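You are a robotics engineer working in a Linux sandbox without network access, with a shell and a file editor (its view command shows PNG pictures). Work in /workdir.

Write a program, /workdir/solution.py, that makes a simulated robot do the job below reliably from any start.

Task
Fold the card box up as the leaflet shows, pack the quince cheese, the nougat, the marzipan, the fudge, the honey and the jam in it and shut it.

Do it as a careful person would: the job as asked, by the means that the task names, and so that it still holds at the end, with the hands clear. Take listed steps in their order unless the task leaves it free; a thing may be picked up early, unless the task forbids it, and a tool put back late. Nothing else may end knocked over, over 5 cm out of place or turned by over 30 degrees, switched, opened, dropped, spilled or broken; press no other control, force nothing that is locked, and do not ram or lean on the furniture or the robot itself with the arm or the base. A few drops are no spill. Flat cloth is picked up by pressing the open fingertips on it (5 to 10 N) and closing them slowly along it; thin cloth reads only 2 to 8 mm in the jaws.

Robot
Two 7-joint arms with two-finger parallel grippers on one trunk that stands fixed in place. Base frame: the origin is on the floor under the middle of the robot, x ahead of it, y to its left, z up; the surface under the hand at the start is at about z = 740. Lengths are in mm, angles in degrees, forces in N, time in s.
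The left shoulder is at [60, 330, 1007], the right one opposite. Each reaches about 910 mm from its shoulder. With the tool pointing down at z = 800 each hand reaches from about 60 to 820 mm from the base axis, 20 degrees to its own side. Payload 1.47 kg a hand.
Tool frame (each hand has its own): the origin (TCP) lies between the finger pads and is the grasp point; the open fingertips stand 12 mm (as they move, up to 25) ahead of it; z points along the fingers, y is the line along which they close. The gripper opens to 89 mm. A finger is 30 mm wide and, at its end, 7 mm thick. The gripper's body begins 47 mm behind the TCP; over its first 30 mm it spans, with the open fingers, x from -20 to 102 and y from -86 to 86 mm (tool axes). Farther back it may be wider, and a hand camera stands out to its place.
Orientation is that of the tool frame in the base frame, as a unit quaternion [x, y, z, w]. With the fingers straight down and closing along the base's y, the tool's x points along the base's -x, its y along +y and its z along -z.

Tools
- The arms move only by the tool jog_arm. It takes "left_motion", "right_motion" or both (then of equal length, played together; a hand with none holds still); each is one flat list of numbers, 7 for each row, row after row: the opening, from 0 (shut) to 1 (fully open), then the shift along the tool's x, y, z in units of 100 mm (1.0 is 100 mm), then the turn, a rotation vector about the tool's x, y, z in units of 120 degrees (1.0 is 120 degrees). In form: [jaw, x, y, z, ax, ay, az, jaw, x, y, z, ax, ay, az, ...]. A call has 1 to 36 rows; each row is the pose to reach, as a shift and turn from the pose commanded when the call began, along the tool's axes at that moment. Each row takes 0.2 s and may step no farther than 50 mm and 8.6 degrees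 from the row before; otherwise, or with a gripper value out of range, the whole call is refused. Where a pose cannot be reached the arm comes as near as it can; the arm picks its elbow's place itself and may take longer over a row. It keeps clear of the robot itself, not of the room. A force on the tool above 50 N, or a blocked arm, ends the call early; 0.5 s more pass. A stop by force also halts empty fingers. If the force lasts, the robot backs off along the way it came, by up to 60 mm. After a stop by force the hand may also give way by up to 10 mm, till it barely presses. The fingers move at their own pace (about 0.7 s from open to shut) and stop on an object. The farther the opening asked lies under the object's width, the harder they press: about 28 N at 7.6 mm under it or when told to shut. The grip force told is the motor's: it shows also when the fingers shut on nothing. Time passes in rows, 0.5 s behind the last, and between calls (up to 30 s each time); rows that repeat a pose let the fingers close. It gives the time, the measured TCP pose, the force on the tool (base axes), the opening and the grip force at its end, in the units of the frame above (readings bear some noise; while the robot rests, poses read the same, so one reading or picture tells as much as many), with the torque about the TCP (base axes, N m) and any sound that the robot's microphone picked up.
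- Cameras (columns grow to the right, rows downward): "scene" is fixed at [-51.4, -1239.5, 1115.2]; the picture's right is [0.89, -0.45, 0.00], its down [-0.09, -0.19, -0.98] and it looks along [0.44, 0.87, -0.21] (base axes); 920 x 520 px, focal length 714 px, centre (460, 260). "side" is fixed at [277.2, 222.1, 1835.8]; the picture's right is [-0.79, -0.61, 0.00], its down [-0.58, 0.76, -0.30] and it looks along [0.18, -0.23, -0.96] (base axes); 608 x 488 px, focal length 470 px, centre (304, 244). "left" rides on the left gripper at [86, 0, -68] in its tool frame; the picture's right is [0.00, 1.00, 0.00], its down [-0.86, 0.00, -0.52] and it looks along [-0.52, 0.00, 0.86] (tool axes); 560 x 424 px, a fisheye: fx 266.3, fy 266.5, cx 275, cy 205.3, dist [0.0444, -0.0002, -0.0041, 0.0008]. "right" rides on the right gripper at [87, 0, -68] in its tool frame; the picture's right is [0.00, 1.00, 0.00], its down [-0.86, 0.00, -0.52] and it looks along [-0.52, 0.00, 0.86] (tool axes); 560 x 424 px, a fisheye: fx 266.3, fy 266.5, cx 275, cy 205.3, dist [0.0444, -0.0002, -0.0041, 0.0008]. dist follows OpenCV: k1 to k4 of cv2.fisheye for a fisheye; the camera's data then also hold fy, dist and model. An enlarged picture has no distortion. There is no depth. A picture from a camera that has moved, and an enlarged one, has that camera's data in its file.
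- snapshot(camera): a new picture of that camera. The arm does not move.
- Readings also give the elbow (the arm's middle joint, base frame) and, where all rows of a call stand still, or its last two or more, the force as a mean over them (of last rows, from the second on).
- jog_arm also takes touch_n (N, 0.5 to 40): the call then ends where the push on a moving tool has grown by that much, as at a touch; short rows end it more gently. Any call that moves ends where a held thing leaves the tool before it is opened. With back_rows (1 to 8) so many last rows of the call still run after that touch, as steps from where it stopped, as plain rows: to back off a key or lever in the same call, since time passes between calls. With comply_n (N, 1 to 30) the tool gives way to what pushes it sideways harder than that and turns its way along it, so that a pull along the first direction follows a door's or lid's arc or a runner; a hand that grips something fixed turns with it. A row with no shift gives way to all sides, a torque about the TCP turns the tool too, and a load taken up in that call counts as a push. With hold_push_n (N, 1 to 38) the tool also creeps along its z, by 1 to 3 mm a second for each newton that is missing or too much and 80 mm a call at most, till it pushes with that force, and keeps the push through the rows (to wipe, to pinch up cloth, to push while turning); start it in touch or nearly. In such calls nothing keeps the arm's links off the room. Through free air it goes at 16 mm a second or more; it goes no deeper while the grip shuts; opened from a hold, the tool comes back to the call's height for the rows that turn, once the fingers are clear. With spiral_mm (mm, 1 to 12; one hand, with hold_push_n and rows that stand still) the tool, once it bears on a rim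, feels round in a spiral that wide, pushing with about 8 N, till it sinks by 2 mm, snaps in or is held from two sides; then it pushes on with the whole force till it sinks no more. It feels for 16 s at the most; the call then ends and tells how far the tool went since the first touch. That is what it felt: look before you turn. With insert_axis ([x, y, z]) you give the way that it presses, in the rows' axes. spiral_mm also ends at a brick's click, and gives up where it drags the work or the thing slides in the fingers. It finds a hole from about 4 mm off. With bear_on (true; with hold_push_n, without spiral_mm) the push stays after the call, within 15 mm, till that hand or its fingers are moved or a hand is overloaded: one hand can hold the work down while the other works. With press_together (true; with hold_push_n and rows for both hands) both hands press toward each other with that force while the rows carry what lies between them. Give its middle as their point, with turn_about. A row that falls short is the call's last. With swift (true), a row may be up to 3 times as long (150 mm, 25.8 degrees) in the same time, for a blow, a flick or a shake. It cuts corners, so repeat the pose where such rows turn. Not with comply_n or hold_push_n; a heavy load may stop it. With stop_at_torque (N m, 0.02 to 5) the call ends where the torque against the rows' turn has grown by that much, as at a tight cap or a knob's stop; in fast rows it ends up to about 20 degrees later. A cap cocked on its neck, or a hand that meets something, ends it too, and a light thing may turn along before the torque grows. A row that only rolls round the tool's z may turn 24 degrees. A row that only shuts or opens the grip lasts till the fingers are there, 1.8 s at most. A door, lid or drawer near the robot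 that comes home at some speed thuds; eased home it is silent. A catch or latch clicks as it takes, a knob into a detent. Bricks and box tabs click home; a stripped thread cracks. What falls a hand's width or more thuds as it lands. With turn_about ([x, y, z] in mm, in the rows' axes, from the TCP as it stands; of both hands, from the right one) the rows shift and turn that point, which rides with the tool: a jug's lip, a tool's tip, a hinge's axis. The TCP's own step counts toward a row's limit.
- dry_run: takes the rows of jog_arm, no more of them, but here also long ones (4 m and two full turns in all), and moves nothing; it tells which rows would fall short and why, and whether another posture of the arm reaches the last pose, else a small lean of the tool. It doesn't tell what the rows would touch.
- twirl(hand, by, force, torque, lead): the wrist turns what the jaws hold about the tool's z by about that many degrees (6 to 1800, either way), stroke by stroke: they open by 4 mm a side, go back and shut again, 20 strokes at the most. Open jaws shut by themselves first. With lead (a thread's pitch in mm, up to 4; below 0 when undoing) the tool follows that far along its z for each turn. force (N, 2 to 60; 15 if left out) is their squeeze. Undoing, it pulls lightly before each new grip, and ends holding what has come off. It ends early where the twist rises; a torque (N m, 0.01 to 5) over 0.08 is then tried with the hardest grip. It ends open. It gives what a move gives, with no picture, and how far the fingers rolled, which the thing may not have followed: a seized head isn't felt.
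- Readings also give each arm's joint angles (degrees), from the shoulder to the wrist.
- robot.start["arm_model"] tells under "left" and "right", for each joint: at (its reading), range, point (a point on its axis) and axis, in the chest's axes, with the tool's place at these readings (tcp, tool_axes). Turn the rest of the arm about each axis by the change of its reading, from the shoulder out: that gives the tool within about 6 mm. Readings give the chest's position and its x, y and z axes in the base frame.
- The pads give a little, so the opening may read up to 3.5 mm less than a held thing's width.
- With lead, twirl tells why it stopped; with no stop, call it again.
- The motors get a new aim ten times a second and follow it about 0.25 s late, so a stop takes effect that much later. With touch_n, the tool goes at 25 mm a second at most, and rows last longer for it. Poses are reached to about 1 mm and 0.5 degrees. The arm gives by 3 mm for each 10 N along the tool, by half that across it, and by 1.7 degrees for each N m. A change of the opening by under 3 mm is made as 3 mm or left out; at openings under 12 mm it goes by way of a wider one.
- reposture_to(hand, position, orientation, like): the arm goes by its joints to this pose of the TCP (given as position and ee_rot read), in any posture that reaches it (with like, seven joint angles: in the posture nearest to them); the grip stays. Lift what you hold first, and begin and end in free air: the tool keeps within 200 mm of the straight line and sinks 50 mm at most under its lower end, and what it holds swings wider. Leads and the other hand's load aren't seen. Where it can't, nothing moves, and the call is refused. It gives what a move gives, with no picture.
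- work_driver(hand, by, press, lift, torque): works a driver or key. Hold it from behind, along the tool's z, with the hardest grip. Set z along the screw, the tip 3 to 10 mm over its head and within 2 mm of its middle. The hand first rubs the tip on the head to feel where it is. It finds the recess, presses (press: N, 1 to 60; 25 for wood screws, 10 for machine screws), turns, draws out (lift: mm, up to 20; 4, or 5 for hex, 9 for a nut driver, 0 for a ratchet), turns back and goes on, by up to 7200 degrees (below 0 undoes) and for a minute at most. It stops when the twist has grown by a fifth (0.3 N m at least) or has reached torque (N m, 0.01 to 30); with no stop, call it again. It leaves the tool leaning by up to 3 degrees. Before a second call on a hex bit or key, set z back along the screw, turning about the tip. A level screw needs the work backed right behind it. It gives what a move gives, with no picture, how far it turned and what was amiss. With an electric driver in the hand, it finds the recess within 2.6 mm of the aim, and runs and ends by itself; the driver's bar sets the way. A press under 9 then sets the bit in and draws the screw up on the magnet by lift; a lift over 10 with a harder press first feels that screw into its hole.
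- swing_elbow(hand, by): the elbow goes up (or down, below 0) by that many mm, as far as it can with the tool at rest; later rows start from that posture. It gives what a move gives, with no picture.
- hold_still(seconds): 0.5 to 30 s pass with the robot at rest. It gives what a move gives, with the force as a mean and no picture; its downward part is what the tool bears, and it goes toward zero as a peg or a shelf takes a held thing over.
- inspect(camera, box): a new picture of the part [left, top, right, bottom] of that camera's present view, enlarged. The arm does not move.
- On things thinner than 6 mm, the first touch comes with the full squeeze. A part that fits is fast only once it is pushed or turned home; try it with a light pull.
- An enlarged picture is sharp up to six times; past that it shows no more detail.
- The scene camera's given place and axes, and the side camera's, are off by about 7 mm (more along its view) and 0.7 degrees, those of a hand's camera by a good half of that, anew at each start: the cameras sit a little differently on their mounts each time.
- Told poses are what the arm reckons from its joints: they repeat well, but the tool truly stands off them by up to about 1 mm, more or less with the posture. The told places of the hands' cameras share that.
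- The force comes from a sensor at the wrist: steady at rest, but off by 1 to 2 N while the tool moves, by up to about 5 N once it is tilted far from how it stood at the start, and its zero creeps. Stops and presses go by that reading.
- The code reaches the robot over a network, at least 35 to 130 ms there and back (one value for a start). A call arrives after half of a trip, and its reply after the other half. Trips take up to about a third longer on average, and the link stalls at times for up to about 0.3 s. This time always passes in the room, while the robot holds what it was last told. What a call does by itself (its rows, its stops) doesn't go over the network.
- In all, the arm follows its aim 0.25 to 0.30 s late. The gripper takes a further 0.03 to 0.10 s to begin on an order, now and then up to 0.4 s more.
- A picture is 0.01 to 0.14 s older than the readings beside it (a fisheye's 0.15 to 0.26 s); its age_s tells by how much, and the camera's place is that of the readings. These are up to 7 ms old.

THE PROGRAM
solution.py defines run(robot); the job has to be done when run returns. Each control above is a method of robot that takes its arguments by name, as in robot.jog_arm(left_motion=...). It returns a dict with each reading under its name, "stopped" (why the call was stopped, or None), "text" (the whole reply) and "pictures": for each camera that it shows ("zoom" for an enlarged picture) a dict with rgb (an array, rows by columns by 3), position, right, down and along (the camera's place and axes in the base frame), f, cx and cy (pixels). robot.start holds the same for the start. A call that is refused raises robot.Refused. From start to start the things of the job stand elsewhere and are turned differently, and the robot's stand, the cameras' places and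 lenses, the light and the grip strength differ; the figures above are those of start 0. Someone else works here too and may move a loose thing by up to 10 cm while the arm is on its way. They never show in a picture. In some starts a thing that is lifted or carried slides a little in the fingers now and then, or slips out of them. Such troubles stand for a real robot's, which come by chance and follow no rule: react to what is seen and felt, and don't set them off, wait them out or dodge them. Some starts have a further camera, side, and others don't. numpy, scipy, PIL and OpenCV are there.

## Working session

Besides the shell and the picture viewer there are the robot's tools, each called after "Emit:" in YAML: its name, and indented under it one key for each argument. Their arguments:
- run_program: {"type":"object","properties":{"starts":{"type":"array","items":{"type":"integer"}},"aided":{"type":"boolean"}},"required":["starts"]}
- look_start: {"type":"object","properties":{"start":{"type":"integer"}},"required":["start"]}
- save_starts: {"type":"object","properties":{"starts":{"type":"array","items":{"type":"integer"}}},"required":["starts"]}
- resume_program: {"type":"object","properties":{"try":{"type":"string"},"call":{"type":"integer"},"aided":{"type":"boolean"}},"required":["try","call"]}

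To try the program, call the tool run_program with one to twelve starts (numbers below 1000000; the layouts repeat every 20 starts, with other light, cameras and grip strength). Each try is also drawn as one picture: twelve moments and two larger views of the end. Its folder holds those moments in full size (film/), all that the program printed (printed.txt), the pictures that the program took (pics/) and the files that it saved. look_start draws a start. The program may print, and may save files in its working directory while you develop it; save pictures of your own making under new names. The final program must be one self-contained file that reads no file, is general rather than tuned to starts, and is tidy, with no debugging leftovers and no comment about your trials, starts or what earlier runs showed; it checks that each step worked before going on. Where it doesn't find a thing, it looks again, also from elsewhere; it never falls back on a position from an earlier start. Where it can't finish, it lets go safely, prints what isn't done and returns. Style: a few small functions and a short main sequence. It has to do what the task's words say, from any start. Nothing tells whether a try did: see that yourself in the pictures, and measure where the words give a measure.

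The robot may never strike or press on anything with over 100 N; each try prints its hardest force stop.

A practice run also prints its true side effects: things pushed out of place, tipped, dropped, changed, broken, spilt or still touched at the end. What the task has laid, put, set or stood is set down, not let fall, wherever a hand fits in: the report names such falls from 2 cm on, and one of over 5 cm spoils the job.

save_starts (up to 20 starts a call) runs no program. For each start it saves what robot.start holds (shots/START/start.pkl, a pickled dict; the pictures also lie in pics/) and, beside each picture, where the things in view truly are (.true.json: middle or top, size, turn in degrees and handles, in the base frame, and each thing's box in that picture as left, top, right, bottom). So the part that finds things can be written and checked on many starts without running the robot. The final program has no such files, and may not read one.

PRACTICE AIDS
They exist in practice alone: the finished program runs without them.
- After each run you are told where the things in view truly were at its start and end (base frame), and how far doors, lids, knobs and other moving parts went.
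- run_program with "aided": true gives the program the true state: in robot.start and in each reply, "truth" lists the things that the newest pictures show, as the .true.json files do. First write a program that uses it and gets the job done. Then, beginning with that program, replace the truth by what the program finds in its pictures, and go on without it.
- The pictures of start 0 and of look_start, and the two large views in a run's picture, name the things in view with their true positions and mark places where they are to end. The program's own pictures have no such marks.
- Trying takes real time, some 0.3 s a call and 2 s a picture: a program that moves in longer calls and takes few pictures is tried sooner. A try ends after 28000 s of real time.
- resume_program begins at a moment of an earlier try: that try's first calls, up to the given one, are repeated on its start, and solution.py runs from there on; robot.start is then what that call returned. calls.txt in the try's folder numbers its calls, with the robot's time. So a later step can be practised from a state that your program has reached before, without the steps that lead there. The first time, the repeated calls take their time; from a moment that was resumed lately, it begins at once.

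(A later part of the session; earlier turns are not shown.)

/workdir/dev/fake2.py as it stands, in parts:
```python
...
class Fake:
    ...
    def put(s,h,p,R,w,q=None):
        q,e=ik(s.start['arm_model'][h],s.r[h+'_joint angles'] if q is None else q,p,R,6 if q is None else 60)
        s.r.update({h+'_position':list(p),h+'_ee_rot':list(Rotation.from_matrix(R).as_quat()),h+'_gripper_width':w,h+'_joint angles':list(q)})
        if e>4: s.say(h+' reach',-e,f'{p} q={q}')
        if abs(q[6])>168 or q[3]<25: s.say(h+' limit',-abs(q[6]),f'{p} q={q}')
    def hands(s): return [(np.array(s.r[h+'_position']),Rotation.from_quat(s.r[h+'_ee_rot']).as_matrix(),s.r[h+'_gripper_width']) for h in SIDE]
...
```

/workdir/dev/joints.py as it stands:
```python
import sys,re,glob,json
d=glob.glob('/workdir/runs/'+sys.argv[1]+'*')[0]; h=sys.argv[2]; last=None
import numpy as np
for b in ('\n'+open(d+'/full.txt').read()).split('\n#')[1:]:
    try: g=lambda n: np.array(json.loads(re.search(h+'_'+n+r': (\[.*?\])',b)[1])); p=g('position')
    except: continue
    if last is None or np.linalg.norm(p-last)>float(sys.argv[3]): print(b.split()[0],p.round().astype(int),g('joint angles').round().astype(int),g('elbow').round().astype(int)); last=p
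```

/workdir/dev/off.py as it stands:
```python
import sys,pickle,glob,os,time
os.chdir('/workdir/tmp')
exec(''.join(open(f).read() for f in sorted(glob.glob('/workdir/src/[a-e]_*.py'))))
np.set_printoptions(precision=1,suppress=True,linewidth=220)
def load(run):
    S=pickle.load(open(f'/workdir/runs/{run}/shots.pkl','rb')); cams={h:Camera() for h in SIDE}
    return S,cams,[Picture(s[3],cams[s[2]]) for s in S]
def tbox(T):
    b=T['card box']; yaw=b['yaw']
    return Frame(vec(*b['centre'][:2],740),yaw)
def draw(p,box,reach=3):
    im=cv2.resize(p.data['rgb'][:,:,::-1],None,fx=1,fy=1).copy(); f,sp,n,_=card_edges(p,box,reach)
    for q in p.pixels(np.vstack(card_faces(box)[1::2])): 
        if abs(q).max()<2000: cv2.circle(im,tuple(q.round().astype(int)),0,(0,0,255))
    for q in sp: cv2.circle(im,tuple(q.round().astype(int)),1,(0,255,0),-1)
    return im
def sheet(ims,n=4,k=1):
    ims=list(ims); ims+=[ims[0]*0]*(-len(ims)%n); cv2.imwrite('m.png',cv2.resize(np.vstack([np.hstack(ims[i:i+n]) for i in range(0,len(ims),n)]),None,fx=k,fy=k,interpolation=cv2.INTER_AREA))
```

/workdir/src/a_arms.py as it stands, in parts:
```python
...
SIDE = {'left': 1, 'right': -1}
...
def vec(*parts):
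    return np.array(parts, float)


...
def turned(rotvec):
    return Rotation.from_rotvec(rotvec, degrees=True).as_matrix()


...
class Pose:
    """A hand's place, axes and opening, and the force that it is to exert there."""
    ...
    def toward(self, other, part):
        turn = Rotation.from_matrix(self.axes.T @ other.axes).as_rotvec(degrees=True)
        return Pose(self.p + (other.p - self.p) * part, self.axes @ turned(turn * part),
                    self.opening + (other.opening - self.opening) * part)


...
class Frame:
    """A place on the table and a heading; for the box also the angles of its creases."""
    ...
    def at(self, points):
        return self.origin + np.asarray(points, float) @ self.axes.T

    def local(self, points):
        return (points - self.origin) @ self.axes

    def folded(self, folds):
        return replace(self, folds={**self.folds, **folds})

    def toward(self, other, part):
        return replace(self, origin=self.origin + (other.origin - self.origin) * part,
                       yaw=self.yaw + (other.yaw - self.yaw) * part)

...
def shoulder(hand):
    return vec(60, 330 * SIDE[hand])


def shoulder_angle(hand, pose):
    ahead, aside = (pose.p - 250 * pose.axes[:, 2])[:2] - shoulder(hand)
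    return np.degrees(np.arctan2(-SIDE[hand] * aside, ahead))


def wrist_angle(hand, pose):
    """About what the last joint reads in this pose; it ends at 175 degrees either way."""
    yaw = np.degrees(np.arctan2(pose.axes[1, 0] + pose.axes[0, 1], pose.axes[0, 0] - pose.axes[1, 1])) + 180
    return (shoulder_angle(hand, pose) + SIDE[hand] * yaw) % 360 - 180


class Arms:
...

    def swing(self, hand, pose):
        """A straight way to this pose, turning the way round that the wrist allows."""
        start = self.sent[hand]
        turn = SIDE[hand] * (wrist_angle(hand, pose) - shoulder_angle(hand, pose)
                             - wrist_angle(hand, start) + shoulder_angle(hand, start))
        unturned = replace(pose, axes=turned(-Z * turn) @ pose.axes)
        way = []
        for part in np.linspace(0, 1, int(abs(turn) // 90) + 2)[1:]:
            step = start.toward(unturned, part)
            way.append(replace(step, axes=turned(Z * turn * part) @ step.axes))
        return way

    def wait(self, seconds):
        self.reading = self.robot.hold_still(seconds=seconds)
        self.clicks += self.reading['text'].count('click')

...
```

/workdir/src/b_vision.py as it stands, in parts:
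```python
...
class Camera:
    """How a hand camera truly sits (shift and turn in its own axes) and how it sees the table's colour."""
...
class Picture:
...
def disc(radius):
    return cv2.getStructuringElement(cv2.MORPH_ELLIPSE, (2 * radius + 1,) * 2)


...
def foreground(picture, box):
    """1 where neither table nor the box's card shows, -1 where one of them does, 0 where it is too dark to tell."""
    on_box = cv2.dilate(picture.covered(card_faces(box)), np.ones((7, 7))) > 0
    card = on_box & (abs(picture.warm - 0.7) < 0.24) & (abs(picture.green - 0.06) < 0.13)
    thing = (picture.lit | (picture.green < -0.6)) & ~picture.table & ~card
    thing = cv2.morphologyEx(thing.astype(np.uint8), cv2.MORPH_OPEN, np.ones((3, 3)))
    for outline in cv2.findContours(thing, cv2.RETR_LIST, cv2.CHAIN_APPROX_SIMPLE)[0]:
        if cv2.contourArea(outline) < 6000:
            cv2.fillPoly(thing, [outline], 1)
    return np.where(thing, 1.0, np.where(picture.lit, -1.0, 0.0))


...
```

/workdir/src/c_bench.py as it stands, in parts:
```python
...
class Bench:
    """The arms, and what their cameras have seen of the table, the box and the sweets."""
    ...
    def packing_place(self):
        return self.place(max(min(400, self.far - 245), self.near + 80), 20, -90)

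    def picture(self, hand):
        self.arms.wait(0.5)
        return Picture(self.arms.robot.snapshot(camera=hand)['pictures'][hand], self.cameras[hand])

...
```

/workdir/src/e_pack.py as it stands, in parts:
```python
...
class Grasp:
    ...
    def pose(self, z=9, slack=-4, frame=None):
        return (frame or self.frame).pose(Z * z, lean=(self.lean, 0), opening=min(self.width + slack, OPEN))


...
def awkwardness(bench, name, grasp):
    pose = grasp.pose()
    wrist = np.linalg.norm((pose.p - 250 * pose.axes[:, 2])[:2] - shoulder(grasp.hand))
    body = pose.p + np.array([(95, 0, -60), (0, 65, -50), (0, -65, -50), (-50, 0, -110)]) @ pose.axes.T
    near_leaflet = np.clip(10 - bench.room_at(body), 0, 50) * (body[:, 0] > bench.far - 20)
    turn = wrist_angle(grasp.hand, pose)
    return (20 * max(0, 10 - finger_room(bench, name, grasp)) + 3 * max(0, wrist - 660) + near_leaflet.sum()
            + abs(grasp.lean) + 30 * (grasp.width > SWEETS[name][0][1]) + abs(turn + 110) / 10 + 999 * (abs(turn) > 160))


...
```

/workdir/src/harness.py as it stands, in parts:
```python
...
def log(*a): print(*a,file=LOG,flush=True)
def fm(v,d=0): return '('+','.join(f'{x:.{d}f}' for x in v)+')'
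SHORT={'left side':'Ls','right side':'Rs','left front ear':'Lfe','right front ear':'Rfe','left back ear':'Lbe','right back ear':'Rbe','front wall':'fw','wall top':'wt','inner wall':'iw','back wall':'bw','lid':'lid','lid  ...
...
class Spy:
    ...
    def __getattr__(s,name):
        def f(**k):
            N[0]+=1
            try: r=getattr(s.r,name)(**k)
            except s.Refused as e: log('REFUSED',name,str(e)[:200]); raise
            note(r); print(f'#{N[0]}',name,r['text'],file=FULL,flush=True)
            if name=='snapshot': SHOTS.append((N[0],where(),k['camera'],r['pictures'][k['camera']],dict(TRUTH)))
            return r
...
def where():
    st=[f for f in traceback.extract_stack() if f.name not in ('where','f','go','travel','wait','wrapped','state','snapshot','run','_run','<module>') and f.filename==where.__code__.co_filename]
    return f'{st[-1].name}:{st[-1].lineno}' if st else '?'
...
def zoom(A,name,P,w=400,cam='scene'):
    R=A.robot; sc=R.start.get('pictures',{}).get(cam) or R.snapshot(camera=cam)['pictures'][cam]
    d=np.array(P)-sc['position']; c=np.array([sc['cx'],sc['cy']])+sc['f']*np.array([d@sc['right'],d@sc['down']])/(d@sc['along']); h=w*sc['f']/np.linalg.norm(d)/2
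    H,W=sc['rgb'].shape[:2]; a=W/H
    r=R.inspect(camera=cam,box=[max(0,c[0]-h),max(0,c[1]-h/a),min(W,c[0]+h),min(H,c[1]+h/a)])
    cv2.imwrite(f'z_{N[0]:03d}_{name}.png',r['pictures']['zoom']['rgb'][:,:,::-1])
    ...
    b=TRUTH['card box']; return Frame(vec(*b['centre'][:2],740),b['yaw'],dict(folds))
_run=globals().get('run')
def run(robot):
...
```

View /workdir/tmp/m.png

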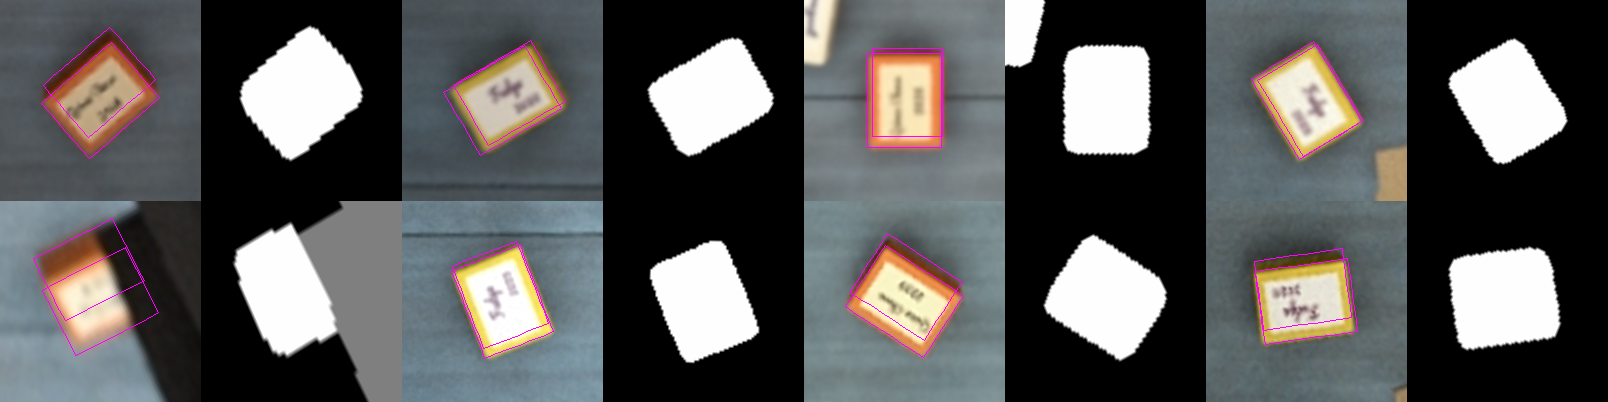

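```bash
cd /workdir; python3 - <<'E'
s=open('src/b_vision.py').read()
old=s[s.index("    card = on_box & (abs"):s.index("    thing = cv2.morphologyEx(thing.astype")]
s=s.replace(old,'''    contrast = np.hypot(np.maximum(picture.warm, 0), picture.green)
    contrast[on_box] = np.minimum(contrast, np.hypot((picture.warm - 0.7) * 0.7, (picture.green - 0.06) * 1.3))[on_box]
    contrast *= picture.lit | (picture.green < -0.6)
    thing = contrast > np.maximum(0.17, 0.42 * cv2.dilate(contrast, disc(3)))
''')
s=s.replace("    thing = cv2.morphologyEx(thing.astype(np.uint8), cv2.MORPH_OPEN, np.ones((3, 3)))\n","    thing = cv2.morphologyEx(thing.astype(np.uint8), cv2.MORPH_CLOSE, disc(2))\n")
s=s.replace("""            cv2.fillPoly(thing, [outline], 1)
    return np.where(thing, 1.0""","""            cv2.fillPoly(thing, [outline], 1)
    return np.where(cv2.morphologyEx(thing, cv2.MORPH_OPEN, disc(2)), 1.0""")
open('src/b_vision.py','w').write(s)
E
python3 tmp/t5.py | cut -c1-150
```

```text
058_start1 [2. 3.] 1 [-1.1  0.2] 0.96 2.8s 12.6s 6
058_start9 [2. 0.] 2 [-0.9 -0.2] 0.93 3.0s 10.0s 6
058_start18 [-2. -4.] 0 [ 0.4 -0.8] 0.96 3.3s 11.1s 6
058_start2 [ 2. -5.] -1 [ 0.3 -1.6] 0.81 3.3s 8.5s 6
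0 [ 6. -2.] -2 [-1.5 -0.9] 0.72 1.0s 1.8s 6
1 [2. 3.] 1 [-2.2 -2.2] 0.94 0.8s 2.9s 5
2 [ 2. -5.] -1 [-0.4 -1.7] 0.80 0.7s 1.7s 6
3 [-3.  0.] -2 [-2.2 -2.9] 0.93 0.7s 0.7s 6
4 [ 4. -5.] 1 [-3.4 -5. ] 0.74 0.7s 1.4s 6
5 [ 2. -2.] 0 [ 1.5 -2.1] 0.96 0.7s 1.6s 6
6 [2. 1.] 1 [ 0.8 -2.1] 0.95 0.7s 1.2s 6
7 [5. 2.] 2 [-4.1 -1.5] 0.96 0.7s 1.1s 6
8 [ 1. -6.] 0 [-2. -3.] 0.94 0.7s 1.2s 6
9 [-4.  0.] -2 [-1.4 -2. ] 0.92 0.7s 2.0s 5
10 [-4.  0.] -1 [1.1 0.1] 0.95 0.8s 2.9s 5
11 [ 0. -2.] -1 [-1.8 -2.6] 0.96 0.8s 1.7s 6
12 [-2. -3.] -1 [-2.9 -3.1] 0.96 0.7s 1.4s 6
13 [-1. -3.] -2 [-5.  -2.4] 0.90 0.8s 1.6s 6
14 [-4.  2.] 1 [-1.1  0.8] 0.95 0.8s 2.5s 6
15 [-3. -1.] -1 [-0.7 -1. ] 0.87 0.8s 1.7s 6
16 [ 1. -3.] 0 [ 3.5 -2.3] 0.92 0.7s 1.7s 6
17 [-3. -1.] 0 [-3.4 -2.4] 0.97 0.7s 2.1s 5
18 [ 4. -4.] 0 [ 1.6 -2.5] 0.96 0.6s 1.4s 6
19 [-7. -1.] -1 [-0.8  0.6] 0.77 0.7s 1.4s 5
quince cheese 35 [0.58 0.87 0.91] [0.57 1.84 4.9 ] [0. 1. 4.]
marzipan 48 [0.59 0.81 0.92] [0.72 1.75 5.71] [0. 1. 3.]
nougat 40 [0.58 0.86 0.91] [0.07 1.38 3.6 ] [0. 1. 6.]
honey 41 [0.65 0.84 0.91] [1.   2.48 3.65] [0. 0. 0.]
fudge 39 [0.6  0.85 0.93] [0.45 2.23 4.61] [0. 1. 3.]
jam 39 [0.58 0.75 0.86] [0.25 1.98 4.89] [0. 0. 0.]
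```

```bash
cd /workdir; sed -i 's/self.far - 245/self.far - 285/' src/c_bench.py; sed -i "s/if abs(q\[6\])>168 or q\[3\]<25/if abs(q[6])>168 or q[3]<25 or q[3]>162/" dev/fake2.py; python3 dev/fake2.py 18 | tail -12; dev/mk dev
```

```text
raise_lid:904 clear 21 L.finger R.wrist
slide_box:692 right limit -135 [ 323.1 -173.3  783.3] q=[  26.    -8.1    5.1  162.2    1.7   25.9 -135.4]
put_in:1083 left limit -158 [245.  210.  857.9] q=[  19.2  -47.9   16.6  172.8   15.    54.8 -158.3]
sight:1000 right limit -60 [ 259.4 -434.8  873.9] q=[-27.7 -47.2   0.  170.6   0.   56.6 -59.7]
pick:1014 right limit -60 [ 259.4 -434.8  769.8] q=[-27.7 -21.8   0.  177.9   0.   23.8 -59.7]
carry:1028 right limit -149 [ 245.  -170.   823.5] q=[  27.   -33.    17.5  171.8   14.5   40.9 -149.2]
carry:1028 right reach -18 [ 253.  -317.1  805.7] q=[  4.2 -46.   -0.6 181.   -0.6  43.4 -93.5]
put_in:1083 right limit -151 [ 245.  -170.   857.5] q=[  24.   -40.3   19.4  168.9   16.    50.9 -151.2]
rest:554 right limit -151 [ 245.  -170.   857.5] q=[  24.   -40.3   19.4  168.9   16.    50.9 -151.2]
shut_lid:1170 left leaflet 11 
shut_lid:1174 left limit -33 [241.5 112.  791. ] q=[ 29.2 -19.1  19.  172.8  87.2  25.5 -32.9]
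shut_lid:1176 right limit -33 [241.5 -72.  791. ] q=[ 36.9 -11.9  18.5 166.7  93.3  20.1 -33.1]
```

```bash
cd /workdir; python3 - <<'E'
s=open('src/a_arms.py').read()
old=s[s.index("    def swing"):s.index("    def wait")]
s=s.replace(old,'''    def swing(self, hand, pose):
        """A way to this pose that keeps off the shoulder and turns the way round that the wrist allows."""
        start = self.sent[hand]
        turn = SIDE[hand] * (wrist_angle(hand, pose) - shoulder_angle(hand, pose)
                             - wrist_angle(hand, start) + shoulder_angle(hand, start))
        unturned = replace(pose, axes=turned(-Z * turn) @ pose.axes)
        way = []
        for part in (0.2, 0.4, 0.6, 0.8):
            step = start.toward(unturned, part)
            out = vec(*step.p[:2] - shoulder(hand), 0)
            way.append(Pose(step.p + out * max(0, 245 / np.linalg.norm(out) - 1),
                            turned(Z * turn * part) @ step.axes, step.opening))
        return way + [pose]

''')
open('src/a_arms.py','w').write(s)
s=open('src/e_pack.py').read()
s=s.replace("3 * max(0, wrist - 660)","3 * max(0, wrist - 660, 235 - wrist)")
open('src/e_pack.py','w').write(s)
s=open('src/harness.py').read()
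s=s.replace("_run=globals().get('run')",'''LONG={v:k for k,v in SHORT.items()}
KEY={'front':'fw','rim':'wt','inner':'iw','back':'bw','lid':'lid','flap':'flap',('side',1):'Rs',('side',-1):'Ls',('wing',1):'Rw',('wing',-1):'Lw',('ear',1,-1):'Rfe',('ear',-1,-1):'Lfe',('ear',1,1):'Rbe',('ear',-1,1):'Lbe'}
BENCH=[]
def boxline(b):
    t=TRUTH.get('card box'); s=f'box{fm(b.box.origin,1)}y{b.box.yaw:.1f}'
    if t: s+=f" err{fm(b.box.local(vec(*t['centre']))[:2],1)}"
    for k,a in b.box.folds.items():
        if k not in b.locked:
            s+=f' {KEY[k]}={a:.0f}'; t=NOW.get('card box '+LONG[KEY[k]])
            if t: s+=f"/{t['now']:.0f}"
    return s
def after(cls,name,f):
    old=getattr(cls,name) if cls else globals()[name]
    def wrapped(*a,**k):
        r=old(*a,**k); f(r,*a); return r
    setattr(cls,name,wrapped) if cls else globals().__setitem__(name,wrapped)
SHARE=[0]
after(Bench,'__init__',lambda r,b,*a: BENCH.append(b))
after(None,'fit_card',lambda r,*a: SHARE.__setitem__(0,r[1]))
after(Bench,'look',lambda r,b,*a: log('LOOK',f'#{N[0]} {SHARE[0]:.2f}',boxline(b)))
after(Bench,'survey',lambda r,b: log('SURVEY',f'{SHARE[0]:.2f}',boxline(b),b.near,b.far,*[fm(c.mount,1) for c in b.cameras.values()]))
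def sweetline(r,b,*a):
    s=''
    for n in r:
        f=b.sweets[n]; t=TRUTH.get(n); s+=f' {n[:3]}{fm(f.origin[:2])}y{f.yaw:.0f}'
        if t: s+='e'+fm((vec(*t['centre'])-f.origin)[:2])+('' if SWEETS[n][0]==TIN else f"{(t['yaw']+90*(SWEETS[n][0]==BAR)-f.yaw+90)%180-90:+.0f}")
    log('SWEETS',f'#{N[0]}',s)
after(Bench,'note_sweets',sweetline)
_print=print
def print(*a,**k):
    _print(*a,**k)
    if not k:
        log('PRINT',*a)
        if BENCH: zoom(BENCH[0].arms,'print',BENCH[0].box.at((0,30,40)),700)
_init=Bench.__init__
def _record(s,*a):
    pickle.dump({k:v for k,v in vars(BENCH[0]).items() if k not in('arms','map')},open(f'state_{N[0]}.pkl','wb')) if 0 else None
_run=globals().get('run')''')
s=s.replace("_init=Bench.__init__\ndef _record(s,*a):\n    pickle.dump({k:v for k,v in vars(BENCH[0]).items() if k not in('arms','map')},open(f'state_{N[0]}.pkl','wb')) if 0 else None\n","")
s=s.replace("SHOTS.append((N[0],where(),k['camera'],r['pictures'][k['camera']],dict(TRUTH)))","SHOTS.append((N[0],where(),k['camera'],r['pictures'][k['camera']],dict(TRUTH),*[(b.box.origin,b.box.yaw,dict(b.box.folds),b.cameras[k['camera']].mount,b.cameras[k['camera']].table_tint) for b in BENCH if k['camera'] in SIDE]))")
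s=s.replace("('where','f','go','travel','wait','wrapped','state','snapshot','run','_run','<module>')","('where','f','go','travel','wait','wrapped','state','snapshot','run','_run','<module>','rise','bend','picture')")
open('src/harness.py','w').write(s)
E
python3 dev/fake2.py 18 | tail -22 | cut -c1-130; dev/mk dev
```

```text
rest:556 left limit -159 [245.  210.  857.9] q=[  18.8  -48.    17.1  172.8   15.5   54.9 -158.6]
pin_down:704 left limit -42 [289.1  43.2 863.3] q=[ 54.1 -21.3  -2.7 166.7  10.   11.6  42.1]
lift:752 left limit -149 [234.6 135.  764.4] q=[ 45.7 -12.8   3.  173.5 -11.   16.3 149.1]
fold_side:776 left limit -35 [289.1  43.2 768.8] q=[ 175.    -8.5 -122.3  166.9   15.3  -15.3   35.3]
fold_side:777 clear 21 L.cam R.cam
fold_ear:796 right limit -74 [ 210.8 -114.3  772.1] q=[ 55.2 -12.9   2.7 169.7 -17.9  24.6  74.2]
fold_ear:796 left limit -74 [210.8 114.3 772.1] q=[ 55.2 -13.    2.7 169.8 -17.9  24.6  74.2]
approach:746 left limit -148 [234.6 135.  772.4] q=[ 46.8 -15.5   2.4 173.5  -9.7  18.9 148.1]
fold_wing:857 left limit -158 [275.1 135.  798.7] q=[ 35.6 -19.6   9.5 172.7 -25.1  17.6 158.3]
fold_flap:876 left limit -82 [360.  257.5 787.8] q=[  1.1  -9.1  10.8 162.2  21.6  26.7  82.5]
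raise_lid:906 clear 21 L.finger R.wrist
slide_box:694 right limit -135 [ 323.1 -173.3  783.3] q=[  26.    -8.1    5.1  162.2    1.7   25.9 -135.4]
put_in:1085 left limit -159 [245.  210.  857.9] q=[  18.8  -48.    17.1  172.8   15.5   54.9 -158.6]
pick:1016 right limit -116 [ 296.  -446.   770.9] q=[ -26.2  -13.2    0.   170.7    0.    22.6 -116.2]
carry:1030 right limit -149 [ 245.  -170.   823.5] q=[  27.1  -33.    17.4  171.8   14.4   40.9 -149.2]
set_down:1041 right limit -80 [ 296.  -438.3  852.3] q=[ -9.4 -36.9  -2.9 171.3 -30.6  45.6 -80.1]
rest:556 right limit -151 [ 245.  -170.   857.5] q=[  24.1  -40.2   19.2  168.9   15.9   50.9 -151.2]
sight:1002 right limit -116 [ 296.  -446.   874.9] q=[ -26.2  -35.8    0.   164.5    0.    51.3 -116.2]
put_in:1085 right limit -151 [ 245.  -170.   857.5] q=[  24.1  -40.2   19.2  168.9   15.9   50.9 -151.2]
shut_lid:1172 left leaflet 11 
shut_lid:1176 left limit -33 [241.5 112.  791. ] q=[ 29.2 -19.1  19.  172.8  87.2  25.5 -32.9]
shut_lid:1178 right limit -33 [241.5 -72.  791. ] q=[ 36.9 -11.9  18.5 166.7  93.3  20.1 -33.1]
```

Emit:
run_program:
  starts: [11,0]
  aided: true

```text
start 11: the program ran to its end; ended at 386 s after 210 calls; force stops 1, the hardest at 50 N; side effects: none; picture: runs/059_start11/film.png
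truly, at the start (base frame, mm): card box middle [422.0, 18.0, 741.0], turned -1.0 degrees; quince cheese middle [314.0, 449.0, 750.0], turned 50.0 degrees; card box inside top [422.0, 19.0, 743.0], turned -1.0 degrees; nougat middle [455.0, 439.0, 749.0], turned 58.0 degrees; marzipan middle [617.0, 451.0, 749.0], turned -80.0 degrees; fudge middle [296.0, -303.0, 750.0], turned 82.0 degrees; honey middle [452.0, -295.0, 751.0], turned 9.0 degrees; jam middle [675.0, -236.0, 751.0], turned -145.0 degrees; card box inner wall middle [419.0, -157.0, 741.0], turned to -0.0 degrees (shut 90.0, open 0.0); card box wall top middle [420.0, -129.0, 741.0], turned to -0.0 degrees (shut 90.0, open 0.0); card box front wall middle [420.0, -100.0, 741.0], turned to -0.0 degrees (shut 90.0, open 0.0); card box lid middle [426.0, 247.0, 741.0], turned to 0.0 degrees (shut 90.0, open 0.0); card box back wall middle [424.0, 135.0, 741.0], turned to -0.0 degrees (shut 90.0, open 0.0); card box right front ear middle [552.0, -102.0, 741.0], turned to -0.0 degrees (shut 90.0, open 0.0); card box left lid wing middle [304.0, 252.0, 741.0], turned to 0.0 degrees (shut 90.0, open 0.0); card box right lid wing middle [548.0, 248.0, 741.0], turned to 0.0 degrees (shut 90.0, open 0.0)
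truly, at the end (base frame, mm): card box middle [421.0, 36.0, 742.0], turned -1.0 degrees; quince cheese middle [314.0, 449.0, 750.0], turned 50.0 degrees; card box inside top [421.0, 37.0, 743.0], turned -1.0 degrees; nougat middle [455.0, 439.0, 749.0], turned 58.0 degrees; marzipan middle [617.0, 451.0, 749.0], turned -80.0 degrees; fudge middle [296.0, -303.0, 750.0], turned 82.0 degrees; honey middle [452.0, -295.0, 751.0], turned 9.0 degrees; jam middle [656.0, -303.0, 751.0], turned -174.0 degrees; card box inner wall middle [419.0, -78.0, 807.0], turned to 3.2 degrees (shut 90.0, open 0.0); card box lid middle [425.0, 265.0, 741.0], turned to 0.0 degrees (shut 90.0, open 0.0); card box wall top middle [418.0, -90.0, 782.0], turned to 66.6 degrees (shut 90.0, open 0.0); card box left back ear middle [310.0, 154.0, 767.0], turned to -8.8 degrees (shut 90.0, open 0.0); card box back wall middle [423.0, 153.0, 742.0], turned to -0.0 degrees (shut 90.0, open 0.0); card box right back ear middle [537.0, 150.0, 767.0], turned to -11.3 degrees (shut 90.0, open 0.0); card box left lid wing middle [303.0, 270.0, 742.0], turned to 0.0 degrees (shut 90.0, open 0.0); card box lid flap middle [427.0, 372.0, 742.0], turned to 0.0 degrees (shut 90.0, open 0.0)
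truly, parts that move: card box inner wall turns from 90 (shut) to 0 (open) degrees: -0 at the start, -0 to 14.9 on the way, 3.2 at the end; card box wall top turns from 90 (shut) to 0 (open) degrees: -0 at the start, -0 to 116.5 on the way, 66.6 at the end; card box front wall turns from 90 (shut) to 0 (open) degrees: -0 at the start, -0 to 85.4 on the way, 46.1 at the end; card box lid turns from 90 (shut) to 0 (open) degrees: 0 at the start, 0 to 0 on the way, 0 at the end; card box back wall turns from 90 (shut) to 0 (open) degrees: -0 at the start, -0 to -0 on the way, -0 at the end; card box right front ear turns from 90 (shut) to 0 (open) degrees: -0 at the start, -26.9 to 145.7 on the way, 83.1 at the end; card box left lid wing turns from 90 (shut) to 0 (open) degrees: 0 at the start, 0 to 0 on the way, 0 at the end; card box right lid wing turns from 90 (shut) to 0 (open) degrees: 0 at the start, 0 to 0 on the way, 0 at the end
Interrupted: stopped in row 6 (left hand): the force on the tool passed its limit at 50 N (the readings are from after the stop); the commanded pose is now the measured one
Interrupted: stopped in row 2 (right hand): the held thing left the tool; the commanded pose is now the measured one
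Stopped, because it did not work in 1 tries. Not done: folding the tray, folding the lid, packing the sweets, shutting the box

start 0: the program ran to its end; ended at 485 s after 267 calls; force stops 0; side effects: none; picture: runs/059_start0/film.png
truly, at the start (base frame, mm): card box middle [566.0, -108.0, 741.0], turned 28.0 degrees; quince cheese middle [508.0, 303.0, 750.0], turned 110.0 degrees; card box inside top [565.0, -107.0, 743.0], turned 28.0 degrees; nougat middle [649.0, 401.0, 749.0], turned -86.0 degrees; marzipan middle [670.0, 274.0, 749.0], turned -132.0 degrees; fudge middle [447.0, -475.0, 750.0], turned 77.0 degrees; honey middle [633.0, -383.0, 751.0], turned 114.0 degrees; jam middle [489.0, -375.0, 751.0], turned 64.0 degrees; card box lid middle [458.0, 94.0, 741.0], turned to -0.0 degrees (shut 90.0, open 0.0); card box lid flap middle [407.0, 189.0, 741.0], turned to 0.0 degrees (shut 90.0, open 0.0); card box left lid wing middle [349.0, 40.0, 741.0], turned to 0.0 degrees (shut 90.0, open 0.0); card box back wall middle [511.0, -5.0, 741.0], turned to -0.0 degrees (shut 90.0, open 0.0); card box right lid wing middle [564.0, 155.0, 741.0], turned to 0.0 degrees (shut 90.0, open 0.0); card box left back ear middle [394.0, -67.0, 741.0], turned to 0.0 degrees (shut 90.0, open 0.0); card box right back ear middle [627.0, 57.0, 741.0], turned to 0.0 degrees (shut 90.0, open 0.0); card box left side middle [449.0, -170.0, 741.0], turned to 0.0 degrees (shut 90.0, open 0.0)
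truly, at the end (base frame, mm): card box middle [495.0, -1.0, 741.0], turned 3.0 degrees; quince cheese middle [512.0, 431.0, 750.0], turned 90.0 degrees; card box inside top [495.0, 1.0, 743.0], turned 3.0 degrees; nougat middle [512.0, 538.0, 749.0], turned -180.0 degrees; marzipan middle [608.0, 491.0, 749.0], turned -180.0 degrees; fudge middle [447.0, -475.0, 750.0], turned 77.0 degrees; honey middle [633.0, -383.0, 751.0], turned 114.0 degrees; jam middle [489.0, -375.0, 751.0], turned 64.0 degrees; card box lid middle [482.0, 228.0, 741.0], turned to -0.0 degrees (shut 90.0, open 0.0); card box inner wall middle [504.0, -175.0, 742.0], turned to -0.0 degrees (shut 90.0, open 0.0); card box lid flap middle [477.0, 335.0, 742.0], turned to 0.0 degrees (shut 90.0, open 0.0); card box wall top middle [502.0, -147.0, 742.0], turned to -0.0 degrees (shut 90.0, open 0.0); card box right lid wing middle [604.0, 238.0, 742.0], turned to 0.0 degrees (shut 90.0, open 0.0); card box right back ear middle [602.0, 121.0, 767.0], turned to -11.6 degrees (shut 90.0, open 0.0); card box left front ear middle [387.0, -124.0, 767.0], turned to -13.0 degrees (shut 90.0, open 0.0); card box front wall middle [501.0, -118.0, 742.0], turned to 0.0 degrees (shut 90.0, open 0.0)
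truly, parts that move: card box lid turns from 90 (shut) to 0 (open) degrees: -0 at the start, -0 to -0 on the way, -0 at the end; card box lid flap turns from 90 (shut) to 0 (open) degrees: 0 at the start, 0 to 0 on the way, 0 at the end; card box left lid wing turns from 90 (shut) to 0 (open) degrees: 0 at the start, 0 to 0 on the way, 0 at the end; card box back wall turns from 90 (shut) to 0 (open) degrees: -0 at the start, -0 to -0 on the way, -0 at the end; card box right lid wing turns from 90 (shut) to 0 (open) degrees: 0 at the start, 0 to 0.1 on the way, 0 at the end; card box left back ear turns from 90 (shut) to 0 (open) degrees: 0 at the start, -27.9 to 0 on the way, -13 at the end; card box right back ear turns from 90 (shut) to 0 (open) degrees: 0 at the start, -26.2 to 0 on the way, -11.6 at the end; card box left side turns from 90 (shut) to 0 (open) degrees: 0 at the start, 0 to 146.7 on the way, 87.4 at the end
Interrupted: the nougat was not gripped squarely
Stopped, because it did not work in 4 tries. Not done: folding the tray, folding the lid, packing the sweets, shutting the box
```

```bash
cd /workdir; grep -v -E '^#[0-9]+ t[0-9]+ (rest|tour|pin_down|approach):[0-9]+( T)? \|[^|]*\| L:w[0-9]+ R:w[0-9]+ *$' runs/059_start11/log.txt | cut -c1-175 | sed -n '1,200p' | grep -v -E 'pin_down|rest:'
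```

```text
SWEETS #46  qui(315,449)y48e(-1,-0)+2 nou(457,439)y148e(-2,-0)+0 jam(678,-235)y0e(-3,-1) fud(298,-304)y80e(-2,0)+2 mar(621,452)y8e(-4,-1)+2 hon(455,-294)y0e(-3,-1)
SURVEY 0.97 box(423.1,16.8,740.0)y-0.8 err(-1.1,1.2) 236.0 662.0 (-1.0,0.8,3.5,-0.2,0.3,-0.1) (2.7,-2.5,3.2,-0.0,0.1,0.1)
#47 t91 feel_table:650 T | (422,18)y-1  | L:w0 R:w0 
#48 t96 feel_table:651 | (422,18)y-1  | L:w0 R:w0 stopped in row 3 (right hand): the force on the tool changed by as muc
#51 t100 sight:1002 T | (422,18)y-1  | L:w0 R:w0 
SWEETS #53  jam(676,-235)y0e(-1,-1)
#54 t104 pick:1016 | (422,18)y-1  | L:w0 R:w64 
#55 t106 pick:1017 | (422,18)y-1  | L:w0 R:w64 
#56 t107 pick:1019 | (422,18)y-1  | L:w0 R:w48 
#57 t108 pick:1022 | (422,18)y-1  | L:w0 R:w48 
#58 t110 carry:1030 | (422,18)y-1  | L:w0 R:w48 
#59 t111 carry:1030 | (422,18)y-1  | L:w0 R:w48 
#60 t113 set_down:1041 | (422,18)y-1  | L:w0 R:w48 stopped in row 1 (right hand): the force on the tool changed by as muc
#61 t115 set_down:1044 | (422,18)y-1  | L:w0 R:w54 
LOOK #68 0.96 box(423.4,17.2,740.4)y-0.8 err(-1.4,0.8)
#73 t137 approach:746 T | (422,18)y-1  | L:F(2,3,42)w0 R:w0 
#74 t138 approach:747 | (422,18)y-1  | L:F(1,4,43)w0 R:w60 
#75 t140 lift:752 | (421,18)y-1  | L:F(-2,3,6)w0 R:F(2,-0,0)w60 stopped in row 6 (left hand): the force on the tool passed its limit a
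PRINT Interrupted: stopped in row 6 (left hand): the force on the tool passed its limit at 50 N (the readings are from after the stop); the commanded pose is now the measured 
LOOK #85 0.97 box(421.1,17.7,740.4)y-1.1 err(-1.1,0.2) Rs=0
#90 t165 approach:746 T | (420,18)y-1  | L:F(1,5,44)w0 R:w0 
#91 t166 approach:747 | (420,18)y-1  | L:F(1,5,44)w0 R:w60 
#92 t168 lift:752 | (420,18)y-1  | L:F(-8,2,45)w0 R:e(-4,1,-1)F(13,-1,3)w63 
#93 t171 lift:760 | (420,18)y-1 Rs=72 | L:F(-2,3,42)w0 R:e(2,0,4)F(7,-1,9)w62 
#94 t172 fold_side:776 | (420,18)y-1 Rs=133 | L:F(-2,3,43)w0 R:e(-3,1,-2)F(1,1,3)w61 
#95 t173 fold_side:777 | (420,18)y-1 Rbe=-14 Rfe=-14 Rs=142 | L:F(-4,2,44)w0 R:F(8,1,10)w63 
#96 t176 fold_side:778 W | (420,18)y-1 Rbe=-27 Rfe=-27 Rs=146 | L:F(-4,2,44)w0 R:e(-3,0,-2)F(6,0,8)w62 
#97 t177 fold_side:779 | (420,18)y-1  | L:F(-2,3,43)w0 R:e(-2,0,-1)F(4,1,6)w62 
#98 t182 fold_side:780 W | (420,18)y-1  | L:F(-2,3,43)w0 R:e(-2,0,-1)F(4,1,6)w62 
#99 t184 fold_side:781 | (420,18)y-1 Rbe=-11 Rfe=-11 Rs=86 | L:F(-0,3,43)w0 R:w60 
LOOK #108 0.90 box(420.2,17.6,740.4)y-1.3 err(-1.2,0.4) Rs=87
#113 t208 approach:746 T | (420,18)y-1  | L:F(-4,2,31)w0 R:w0 
#114 t209 approach:747 | (420,18)y-1  | L:F(-4,2,31)w0 R:w60 
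#115 t211 lift:752 | (420,18)y-1  | L:F(6,1,29)w0 D25 R:e(3,-1,-0)F(-14,1,1)w63 
#116 t214 lift:760 | (421,17)y-1 Ls=72 | L:F(1,1,28)w0 R:e(-1,-2,4)F(-10,-6,15)w63 
#117 t215 fold_side:776 | (421,17)y-1 Ls=129 | L:F(1,1,28)w0 R:F(-2,1,3)w61 
#118 t216 fold_side:777 | (421,17)y-1 Lbe=-12 Lfe=-12 Ls=141 | L:F(1,1,30)w0 R:F(-8,1,11)w62 
#119 t219 fold_side:778 W | (421,17)y-1 Lbe=-23 Lfe=-23 Ls=145 | L:F(2,1,30)w0 R:e(-0,0,-2)F(-6,2,9)w62 
#120 t219 fold_side:779 | (421,17)y-1  | L:F(1,1,29)w0 R:F(-5,2,6)w61 
#121 t225 fold_side:780 W | (421,17)y-1  | L:F(1,0,28)w0 R:F(-5,1,6)w61 
#122 t227 fold_side:781 | (421,17)y-1 Lbe=-9 Lfe=-9 Ls=85 | L:F(-2,0,30)w0 R:w60 
LOOK #131 0.83 box(421.8,17.0,740.4)y-0.8 err(-0.8,0.9) Rs=87 Ls=85
#136 t253 fold_ear:796 T | (421,18)y-1  | L:F(0,-0,26)w0 R:w0 
#137 t254 fold_ear:797 | (421,18)y-1  | L:F(-0,-0,26)w0 R:w0 
#138 t260 fold_ear:798 | (421,18)y-1 Rfe=146 | L:F(-0,-0,26)w0 R:w25 
#139 t262 fold_ear:801 W | (421,18)y-1  | L:F(0,-0,26)w0 R:w25 
#140 t265 fold_ear:802 | (421,18)y-1 Rfe=82 | L:F(0,-0,26)w0 R:w24 
#141 t266 fold_ear:803 | (421,18)y-1  | L:F(-0,0,26)w0 R:w0 
LOOK #149 0.87 box(421.8,17.0,740.4)y-0.8 err(-0.8,1.0) Rs=87 Ls=85 Rfe=86
#154 t288 fold_ear:796 T | (421,18)y-1  | L:F(-3,-0,29)w0 R:w0 
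#155 t289 fold_ear:797 | (421,18)y-1  | L:F(-3,-1,29)w0 R:w0 
#156 t295 fold_ear:798 | (421,18)y-1 Lfe=144 Ls=86 | L:F(-3,-0,29)w0 R:w24 
#157 t298 fold_ear:801 W | (421,18)y-1  | L:F(-3,-0,29)w0 R:w24 
#158 t300 fold_ear:802 | (421,18)y-1 Lfe=81 | L:F(-3,-0,29)w0 R:w24 
#159 t301 fold_ear:803 | (421,18)y-1  | L:F(-2,-0,29)w0 R:w0 
LOOK #167 0.91 box(421.9,17.6,740.4)y-0.8 err(-0.9,0.4) Rs=87 Ls=85 Rfe=87 Lfe=87
#172 t322 approach:746 T | (421,18)y-1  | L:F(-2,-0,33)w0 R:w0 
#173 t323 approach:747 | (421,18)y-1  | L:F(-2,-1,32)w0 R:w86 
#174 t326 lift:752 | (421,18)y-1  | L:F(-2,11,32)w0 R:e(-0,2,-0)F(2,-17,0)w89 
#175 t328 lift:760 | (421,18)y-1 iw=15 wt=62 | L:F(-1,2,31)w0 R:e(-0,0,4)F(-2,-5,8)w88 
#176 t330 fold_inner_wall:821 | (421,18)y-1 iw=12 wt=115 | L:F(-2,3,32)w0 R:F(1,-2,3)w87 
#177 t334 fold_inner_wall:822 W | (421,18)y-1  | L:F(-2,2,32)w0 R:e(-1,1,-0)F(1,-2,3)w86 
#178 t336 fold_inner_wall:823 | (421,18)y-1 iw=3 wt=66 | L:F(-2,-0,33)w0 R:w86 
LOOK #187 0.90 box(421.5,18.0,740.4)y-1.0 err(-1.6,0.9) Rs=87 Ls=85 Rfe=88 Lfe=90 wt=76/66
#192 t358 approach:746 T | (421,19)y-1  | L:F(-2,-0,33)w0 R:w0 
#193 t359 approach:747 | (421,19)y-1  | L:F(-2,-0,33)w0 R:w86 
#194 t362 lift:752 | (421,19)y-1 wt=87 | L:F(-1,9,32)w0 R:e(0,5,-0)F(2,-10,1)w88 
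#195 t364 lift:760 | (421,19)y-1 fw=65 Lfe=85 Rfe=85 wt=70 | L:F(-1,3,31)w0 R:e(0,1,-1)F(0,-5,4)w88 
#196 t367 roll_front:837 | (421,19)y-1 fw=85 Lfe=92 Rfe=91 wt=62 | L:F(-1,1,31)w0 R:e(-0,2,1)F(-0,-2,1)w69 
#197 t368 roll_front:842 | (421,19)y-1 Lfe=90 | L:F(-1,1,31)w0 R:e(-0,2,-0)F(0,-2,1)w54 
#198 t370 roll_front:842 | (421,19)y-1 iw=8 wt=66 | L:F(-0,0,30)w0 R:e(-1,1,-0)F(2,-1,2)w49 
#199 t371 roll_front:842 | (421,19)y-1 fw=84 Rfe=89 wt=84 | L:F(-2,1,4)w0 R:w44 stopped in row 2 (right hand): the held thing left the tool; the comma
PRINT Interrupted: stopped in row 2 (right hand): the held thing left the tool; the commanded pose is now the measured one
LOOK #209 0.86 box(421.9,34.9,740.4)y-1.0 err(-1.0,1.0) Rs=87 Ls=85 Rfe=90 Lfe=88 wt=93/67 fw=46 iw=102/3
PRINT Stopped, because it did not work in 1 tries. Not done: folding the tray, folding the lid, packing the sweets, shutting the box
```

```bash
cd /workdir; cat > dev/lg <<'E'
#!/bin/bash
# lg RUN [from-regex] : compact log
cd /workdir; f=$(ls -d runs/$1* | head -1)/log.txt
sed -n "/${2:-.}/,\$p" $f | grep -v -E '^#[0-9]+ t[0-9]+ (rest|tour|pin_down|approach|sight|pick|carry|set_down|feel_table|put_in):[0-9]+( T)? \|[^|=T]*\| L:(F\([-0-9,]*\))?w[0-9]+( D[0-9]+)? R:(F\([-0-9,]*\))?w[0-9]+( D[0-9]+)? *(stopped in row . \([a-z]* hand\): the force on the tool changed.*)?$' | sed -E 's/ t[0-9]+ / /; s/-0([,)])/0\1/g; s/stopped in row//' | cut -c1-${3:-150}
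E
chmod +x dev/lg; dev/lg 059_start0 | head -50; python3 dev/joints.py 059_start11 left 30 | sed -n '9,14p'
```

```text
SWEETS #46  qui(509,301)y108e(-1,2)+2 jam(489,-377)y0e(0,2) fud(447,-480)y80e(0,5)-3 hon(634,-385)y0e(-1,2) mar(671,271)y140e(-1,3)-2 nou(649,397)y4e(
SURVEY 0.73 box(566.3,-111.2,740.0)y28.0 err(1.2,2.9) 368.0 866.0 (2.7,0.3,12.4,0.1,-0.5,0.6) (-2.0,1.2,7.9,-0.0,-0.4,-0.2)
SWEETS #53  qui(507,303)y108e(1,0)+2
SWEETS #64  mar(671,272)y136e(-1,2)+2
SWEETS #75  nou(651,399)y4e(-2,2)+0
PRINT Interrupted: the nougat was not gripped squarely
SWEETS #85  nou(689,451)y8e(-1,3)-2
SWEETS #88  nou(689,453)y4e(-1,1)+2
LOOK #103 0.72 box(566.7,-110.8,740.2)y27.9 err(0.7,2.8)
#104 slide_blank:672 T | (566,-108)y28  | L:w0 R:w0 
#105 slide_blank:672 T | (566,-108)y28  | L:w0 R:w0 
#106 slide_blank:673 | (566,-108)y28  | L:w0 R:w0 
#107 slide_blank:674 | (566,-108)y28  | L:e(-1,0,1)F(-2,1,13)w0 R:e(-2,0,1)F(-6,-2,15)w0 
#108 slide_blank:675 | (507,-15)y8  | L:e(-1,-3,1)F(-4,-4,14)w0 R:e(4,-3,2)F(4,-4,12)w0 
#109 slide_blank:676 | (506,-14)y7  | L:w0 R:w0 
LOOK #117 0.61 box(506.4,-16.5,740.2)y7.1 err(-0.0,2.5)
#118 slide_blank:672 T | (506,-14)y7  | L:w0 R:w0 
#119 slide_blank:672 T | (506,-14)y7  | L:w0 R:w0 
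#120 slide_blank:673 | (506,-14)y7  | L:w0 R:w0 
#121 slide_blank:674 | (506,-14)y7  | L:e(-2,0,1)F(-5,0,15)w0 R:e(-2,0,1)F(-3,-1,13)w0 
#122 slide_blank:675 | (496,-2)y3  | L:e(-2,-3,1)F(-4,-5,14)w0 R:e(3,-2,1)F(5,-2,10)w0 
#123 slide_blank:676 | (495,-1)y3  | L:w0 R:w0 
LOOK #131 0.61 box(495.1,-3.8,740.2)y2.9 err(0.0,2.8)
#138 lift:752 | (495,-1)y3  | L:F(-9,0,29)w0 R:e(-3,0,-1)F(14,0,2)w63 
#139 lift:760 | (494,-2)y3 Rs=71 | L:F(-4,1,29)w0 R:e(2,-1,4)F(7,0,8)w62 
#140 fold_side:776 | (494,-2)y3 Rs=132 | L:F(-4,1,30)w0 R:e(-2,1,-1)F(1,0,4)w61 
#141 fold_side:777 | (494,-2)y3 Rbe=-13 Rfe=-13 Rs=142 | L:F(-6,1,31)w0 R:F(7,2,10)w62 
#142 fold_side:778 W | (494,-2)y3 Rbe=-26 Rfe=-26 Rs=146 | L:F(-6,0,30)w0 R:e(-1,1,-2)F(6,1,9)w62 
#143 fold_side:779 | (494,-2)y3  | L:F(-4,1,30)w0 R:e(-1,1,-1)F(4,1,7)w62 
#144 fold_side:780 W | (494,-2)y3  | L:F(-4,1,30)w0 R:F(4,1,7)w62 
#145 fold_side:781 | (494,-2)y3 Rbe=-12 Rfe=-12 Rs=86 | L:F(-1,1,30)w0 R:w60 
LOOK #154 0.52 box(494.2,-4.1,740.2)y2.5 err(-0.1,3.1) Rs=87
#161 lift:752 | (494,-2)y3  | L:F(7,2,29)w0 D28 R:e(3,-1,0)F(-13,-1,1)w62 
#162 lift:760 | (495,-2)y3 Ls=74 | L:F(2,1,28)w0 D24 R:e(1,-1,5)F(-8,-5,14)w62 
#163 fold_side:776 | (495,-2)y3 Ls=127 | L:F(-1,2,30)w0 D24 R:e(3,0,1)F(-2,0,4)w66 
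#164 fold_side:777 | (495,-2)y3 Lbe=-12 Lfe=-12 Ls=142 | L:F(2,2,28)w0 D25 R:F(-9,-1,11)w62 
#165 fold_side:778 W | (496,-2)y3 Lbe=-21 Lfe=-22 Ls=144 | L:F(2,2,28)w0 D25 R:e(-1,0,-2)F(-7,0,8)w62 
#166 fold_side:779 | (496,-2)y3  | L:F(2,1,28)w0 D24 R:e(-1,0,-1)F(-6,-1,6)w61 
#167 fold_side:780 W | (496,-2)y3  | L:F(2,1,28)w0 D24 R:e(-1,0,-1)F(-6,0,6)w61 
#168 fold_side:781 | (496,-2)y3 Lbe=-9 Lfe=-9 Ls=85 | L:F(-2,1,29)w0 R:w60 
#172 rest:556 | (494,-1)y3  | L:e(0,0,-1)w0 R:w0 
LOOK #177 0.45 box(495.0,-4.4,740.2)y2.9 err(-0.8,3.4) Rs=87 Ls=29
#183 approach:747 | (495,-2)y3 Ls=121 | L:F(-4,1,30)w0 R:F(-2,0,3)w60 
#184 lift:752 | (495,-2)y3 Ls=132 | L:F(6,2,29)w0 D28 R:e(9,0,1)F(-4,0,1)w61 
#185 lift:760 | (495,-2)y3 Ls=89 | L:F(-1,2,29)w0 D24 R:e(3,-1,-1)w60 
#186 fold_side:776 | (495,-2)y3 Ls=131 | L:F(0,1,29)w0 D24 R:e(2,-1,-1)F(-3,0,1)w61 
#187 fold_side:777 | (495,-2)y3 Lbe=-21 Lfe=-21 Ls=144 | L:F(2,1,28)w0 D25 R:F(-7,-2,12)w62 
#188 fold_side:778 W | (495,-2)y3 Lbe=-28 Lfe=-28 Ls=147 | L:F(2,1,28)w0 D25 R:e(1,-1,-2)F(-6,-1,9)w62 
#189 fold_side:779 | (495,-2)y3  | L:F(0,2,29)w0 D24 R:e(0,-1,-1)F(-5,-1,6)w62 
#190 fold_side:780 W | (495,-2)y3  | L:F(0,1,29)w0 D24 R:e(0,-1,-1)F(-5,-1,6)w62 
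26 [ 470  250 1014] [  9 -12   2 121   0  70 101] [  53  329 1305]
50 [ 422  250 1015] [  9 -21   3 130   1  71 102] [   5  336 1299]
69 [353  61 863] [ 20 -15  25 158  42  18   7] [  26  319 1302]
70 [353  62 776] [ 27   8  24 150  89   1 -39] [ 127  272 1291]
77 [352  62 890] [ 19 -20  25 157  43  23   6] [  -2  327 1298]
78 [ 424  250 1015] [ 11 -20   1 129   0  71 102] [   8  340 1300]
```

```bash
cd /workdir; cat >> dev/off.py <<'E'
def believed(s): return Frame(s[5][0],s[5][1],s[5][2])
def withcam(s): return Picture(s[3],Camera(s[5][3],s[5][4]))
def classes(p): return np.dstack([p.table*255,p.lit*90,p.card*255]).astype(np.uint8)
E
cat > tmp/t7.py <<'E'
exec(open('/workdir/dev/off.py').read())
S,cams,P=load('059_start0')
print([(s[0],s[2]) for s in S][14:22], [c.table_tint*100 for c in cams.values()])
ims=[]
for s in S:
    if s[0] in (175,177): p=withcam(s); ims+=[draw(p,tbox(s[4]).folded({('side',1):86,('side',-1):85})),classes(p)]
sheet(ims,2)
E
python3 tmp/t7.py
```

```text
[(75, 'left'), (85, 'left'), (88, 'left'), (101, 'left'), (103, 'right'), (115, 'left'), (117, 'right'), (129, 'left')] [array([-26.2,  11.1, 466.5], dtype=float32), array([-14.4,   9.4, 471.4], dtype=float32)]
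```

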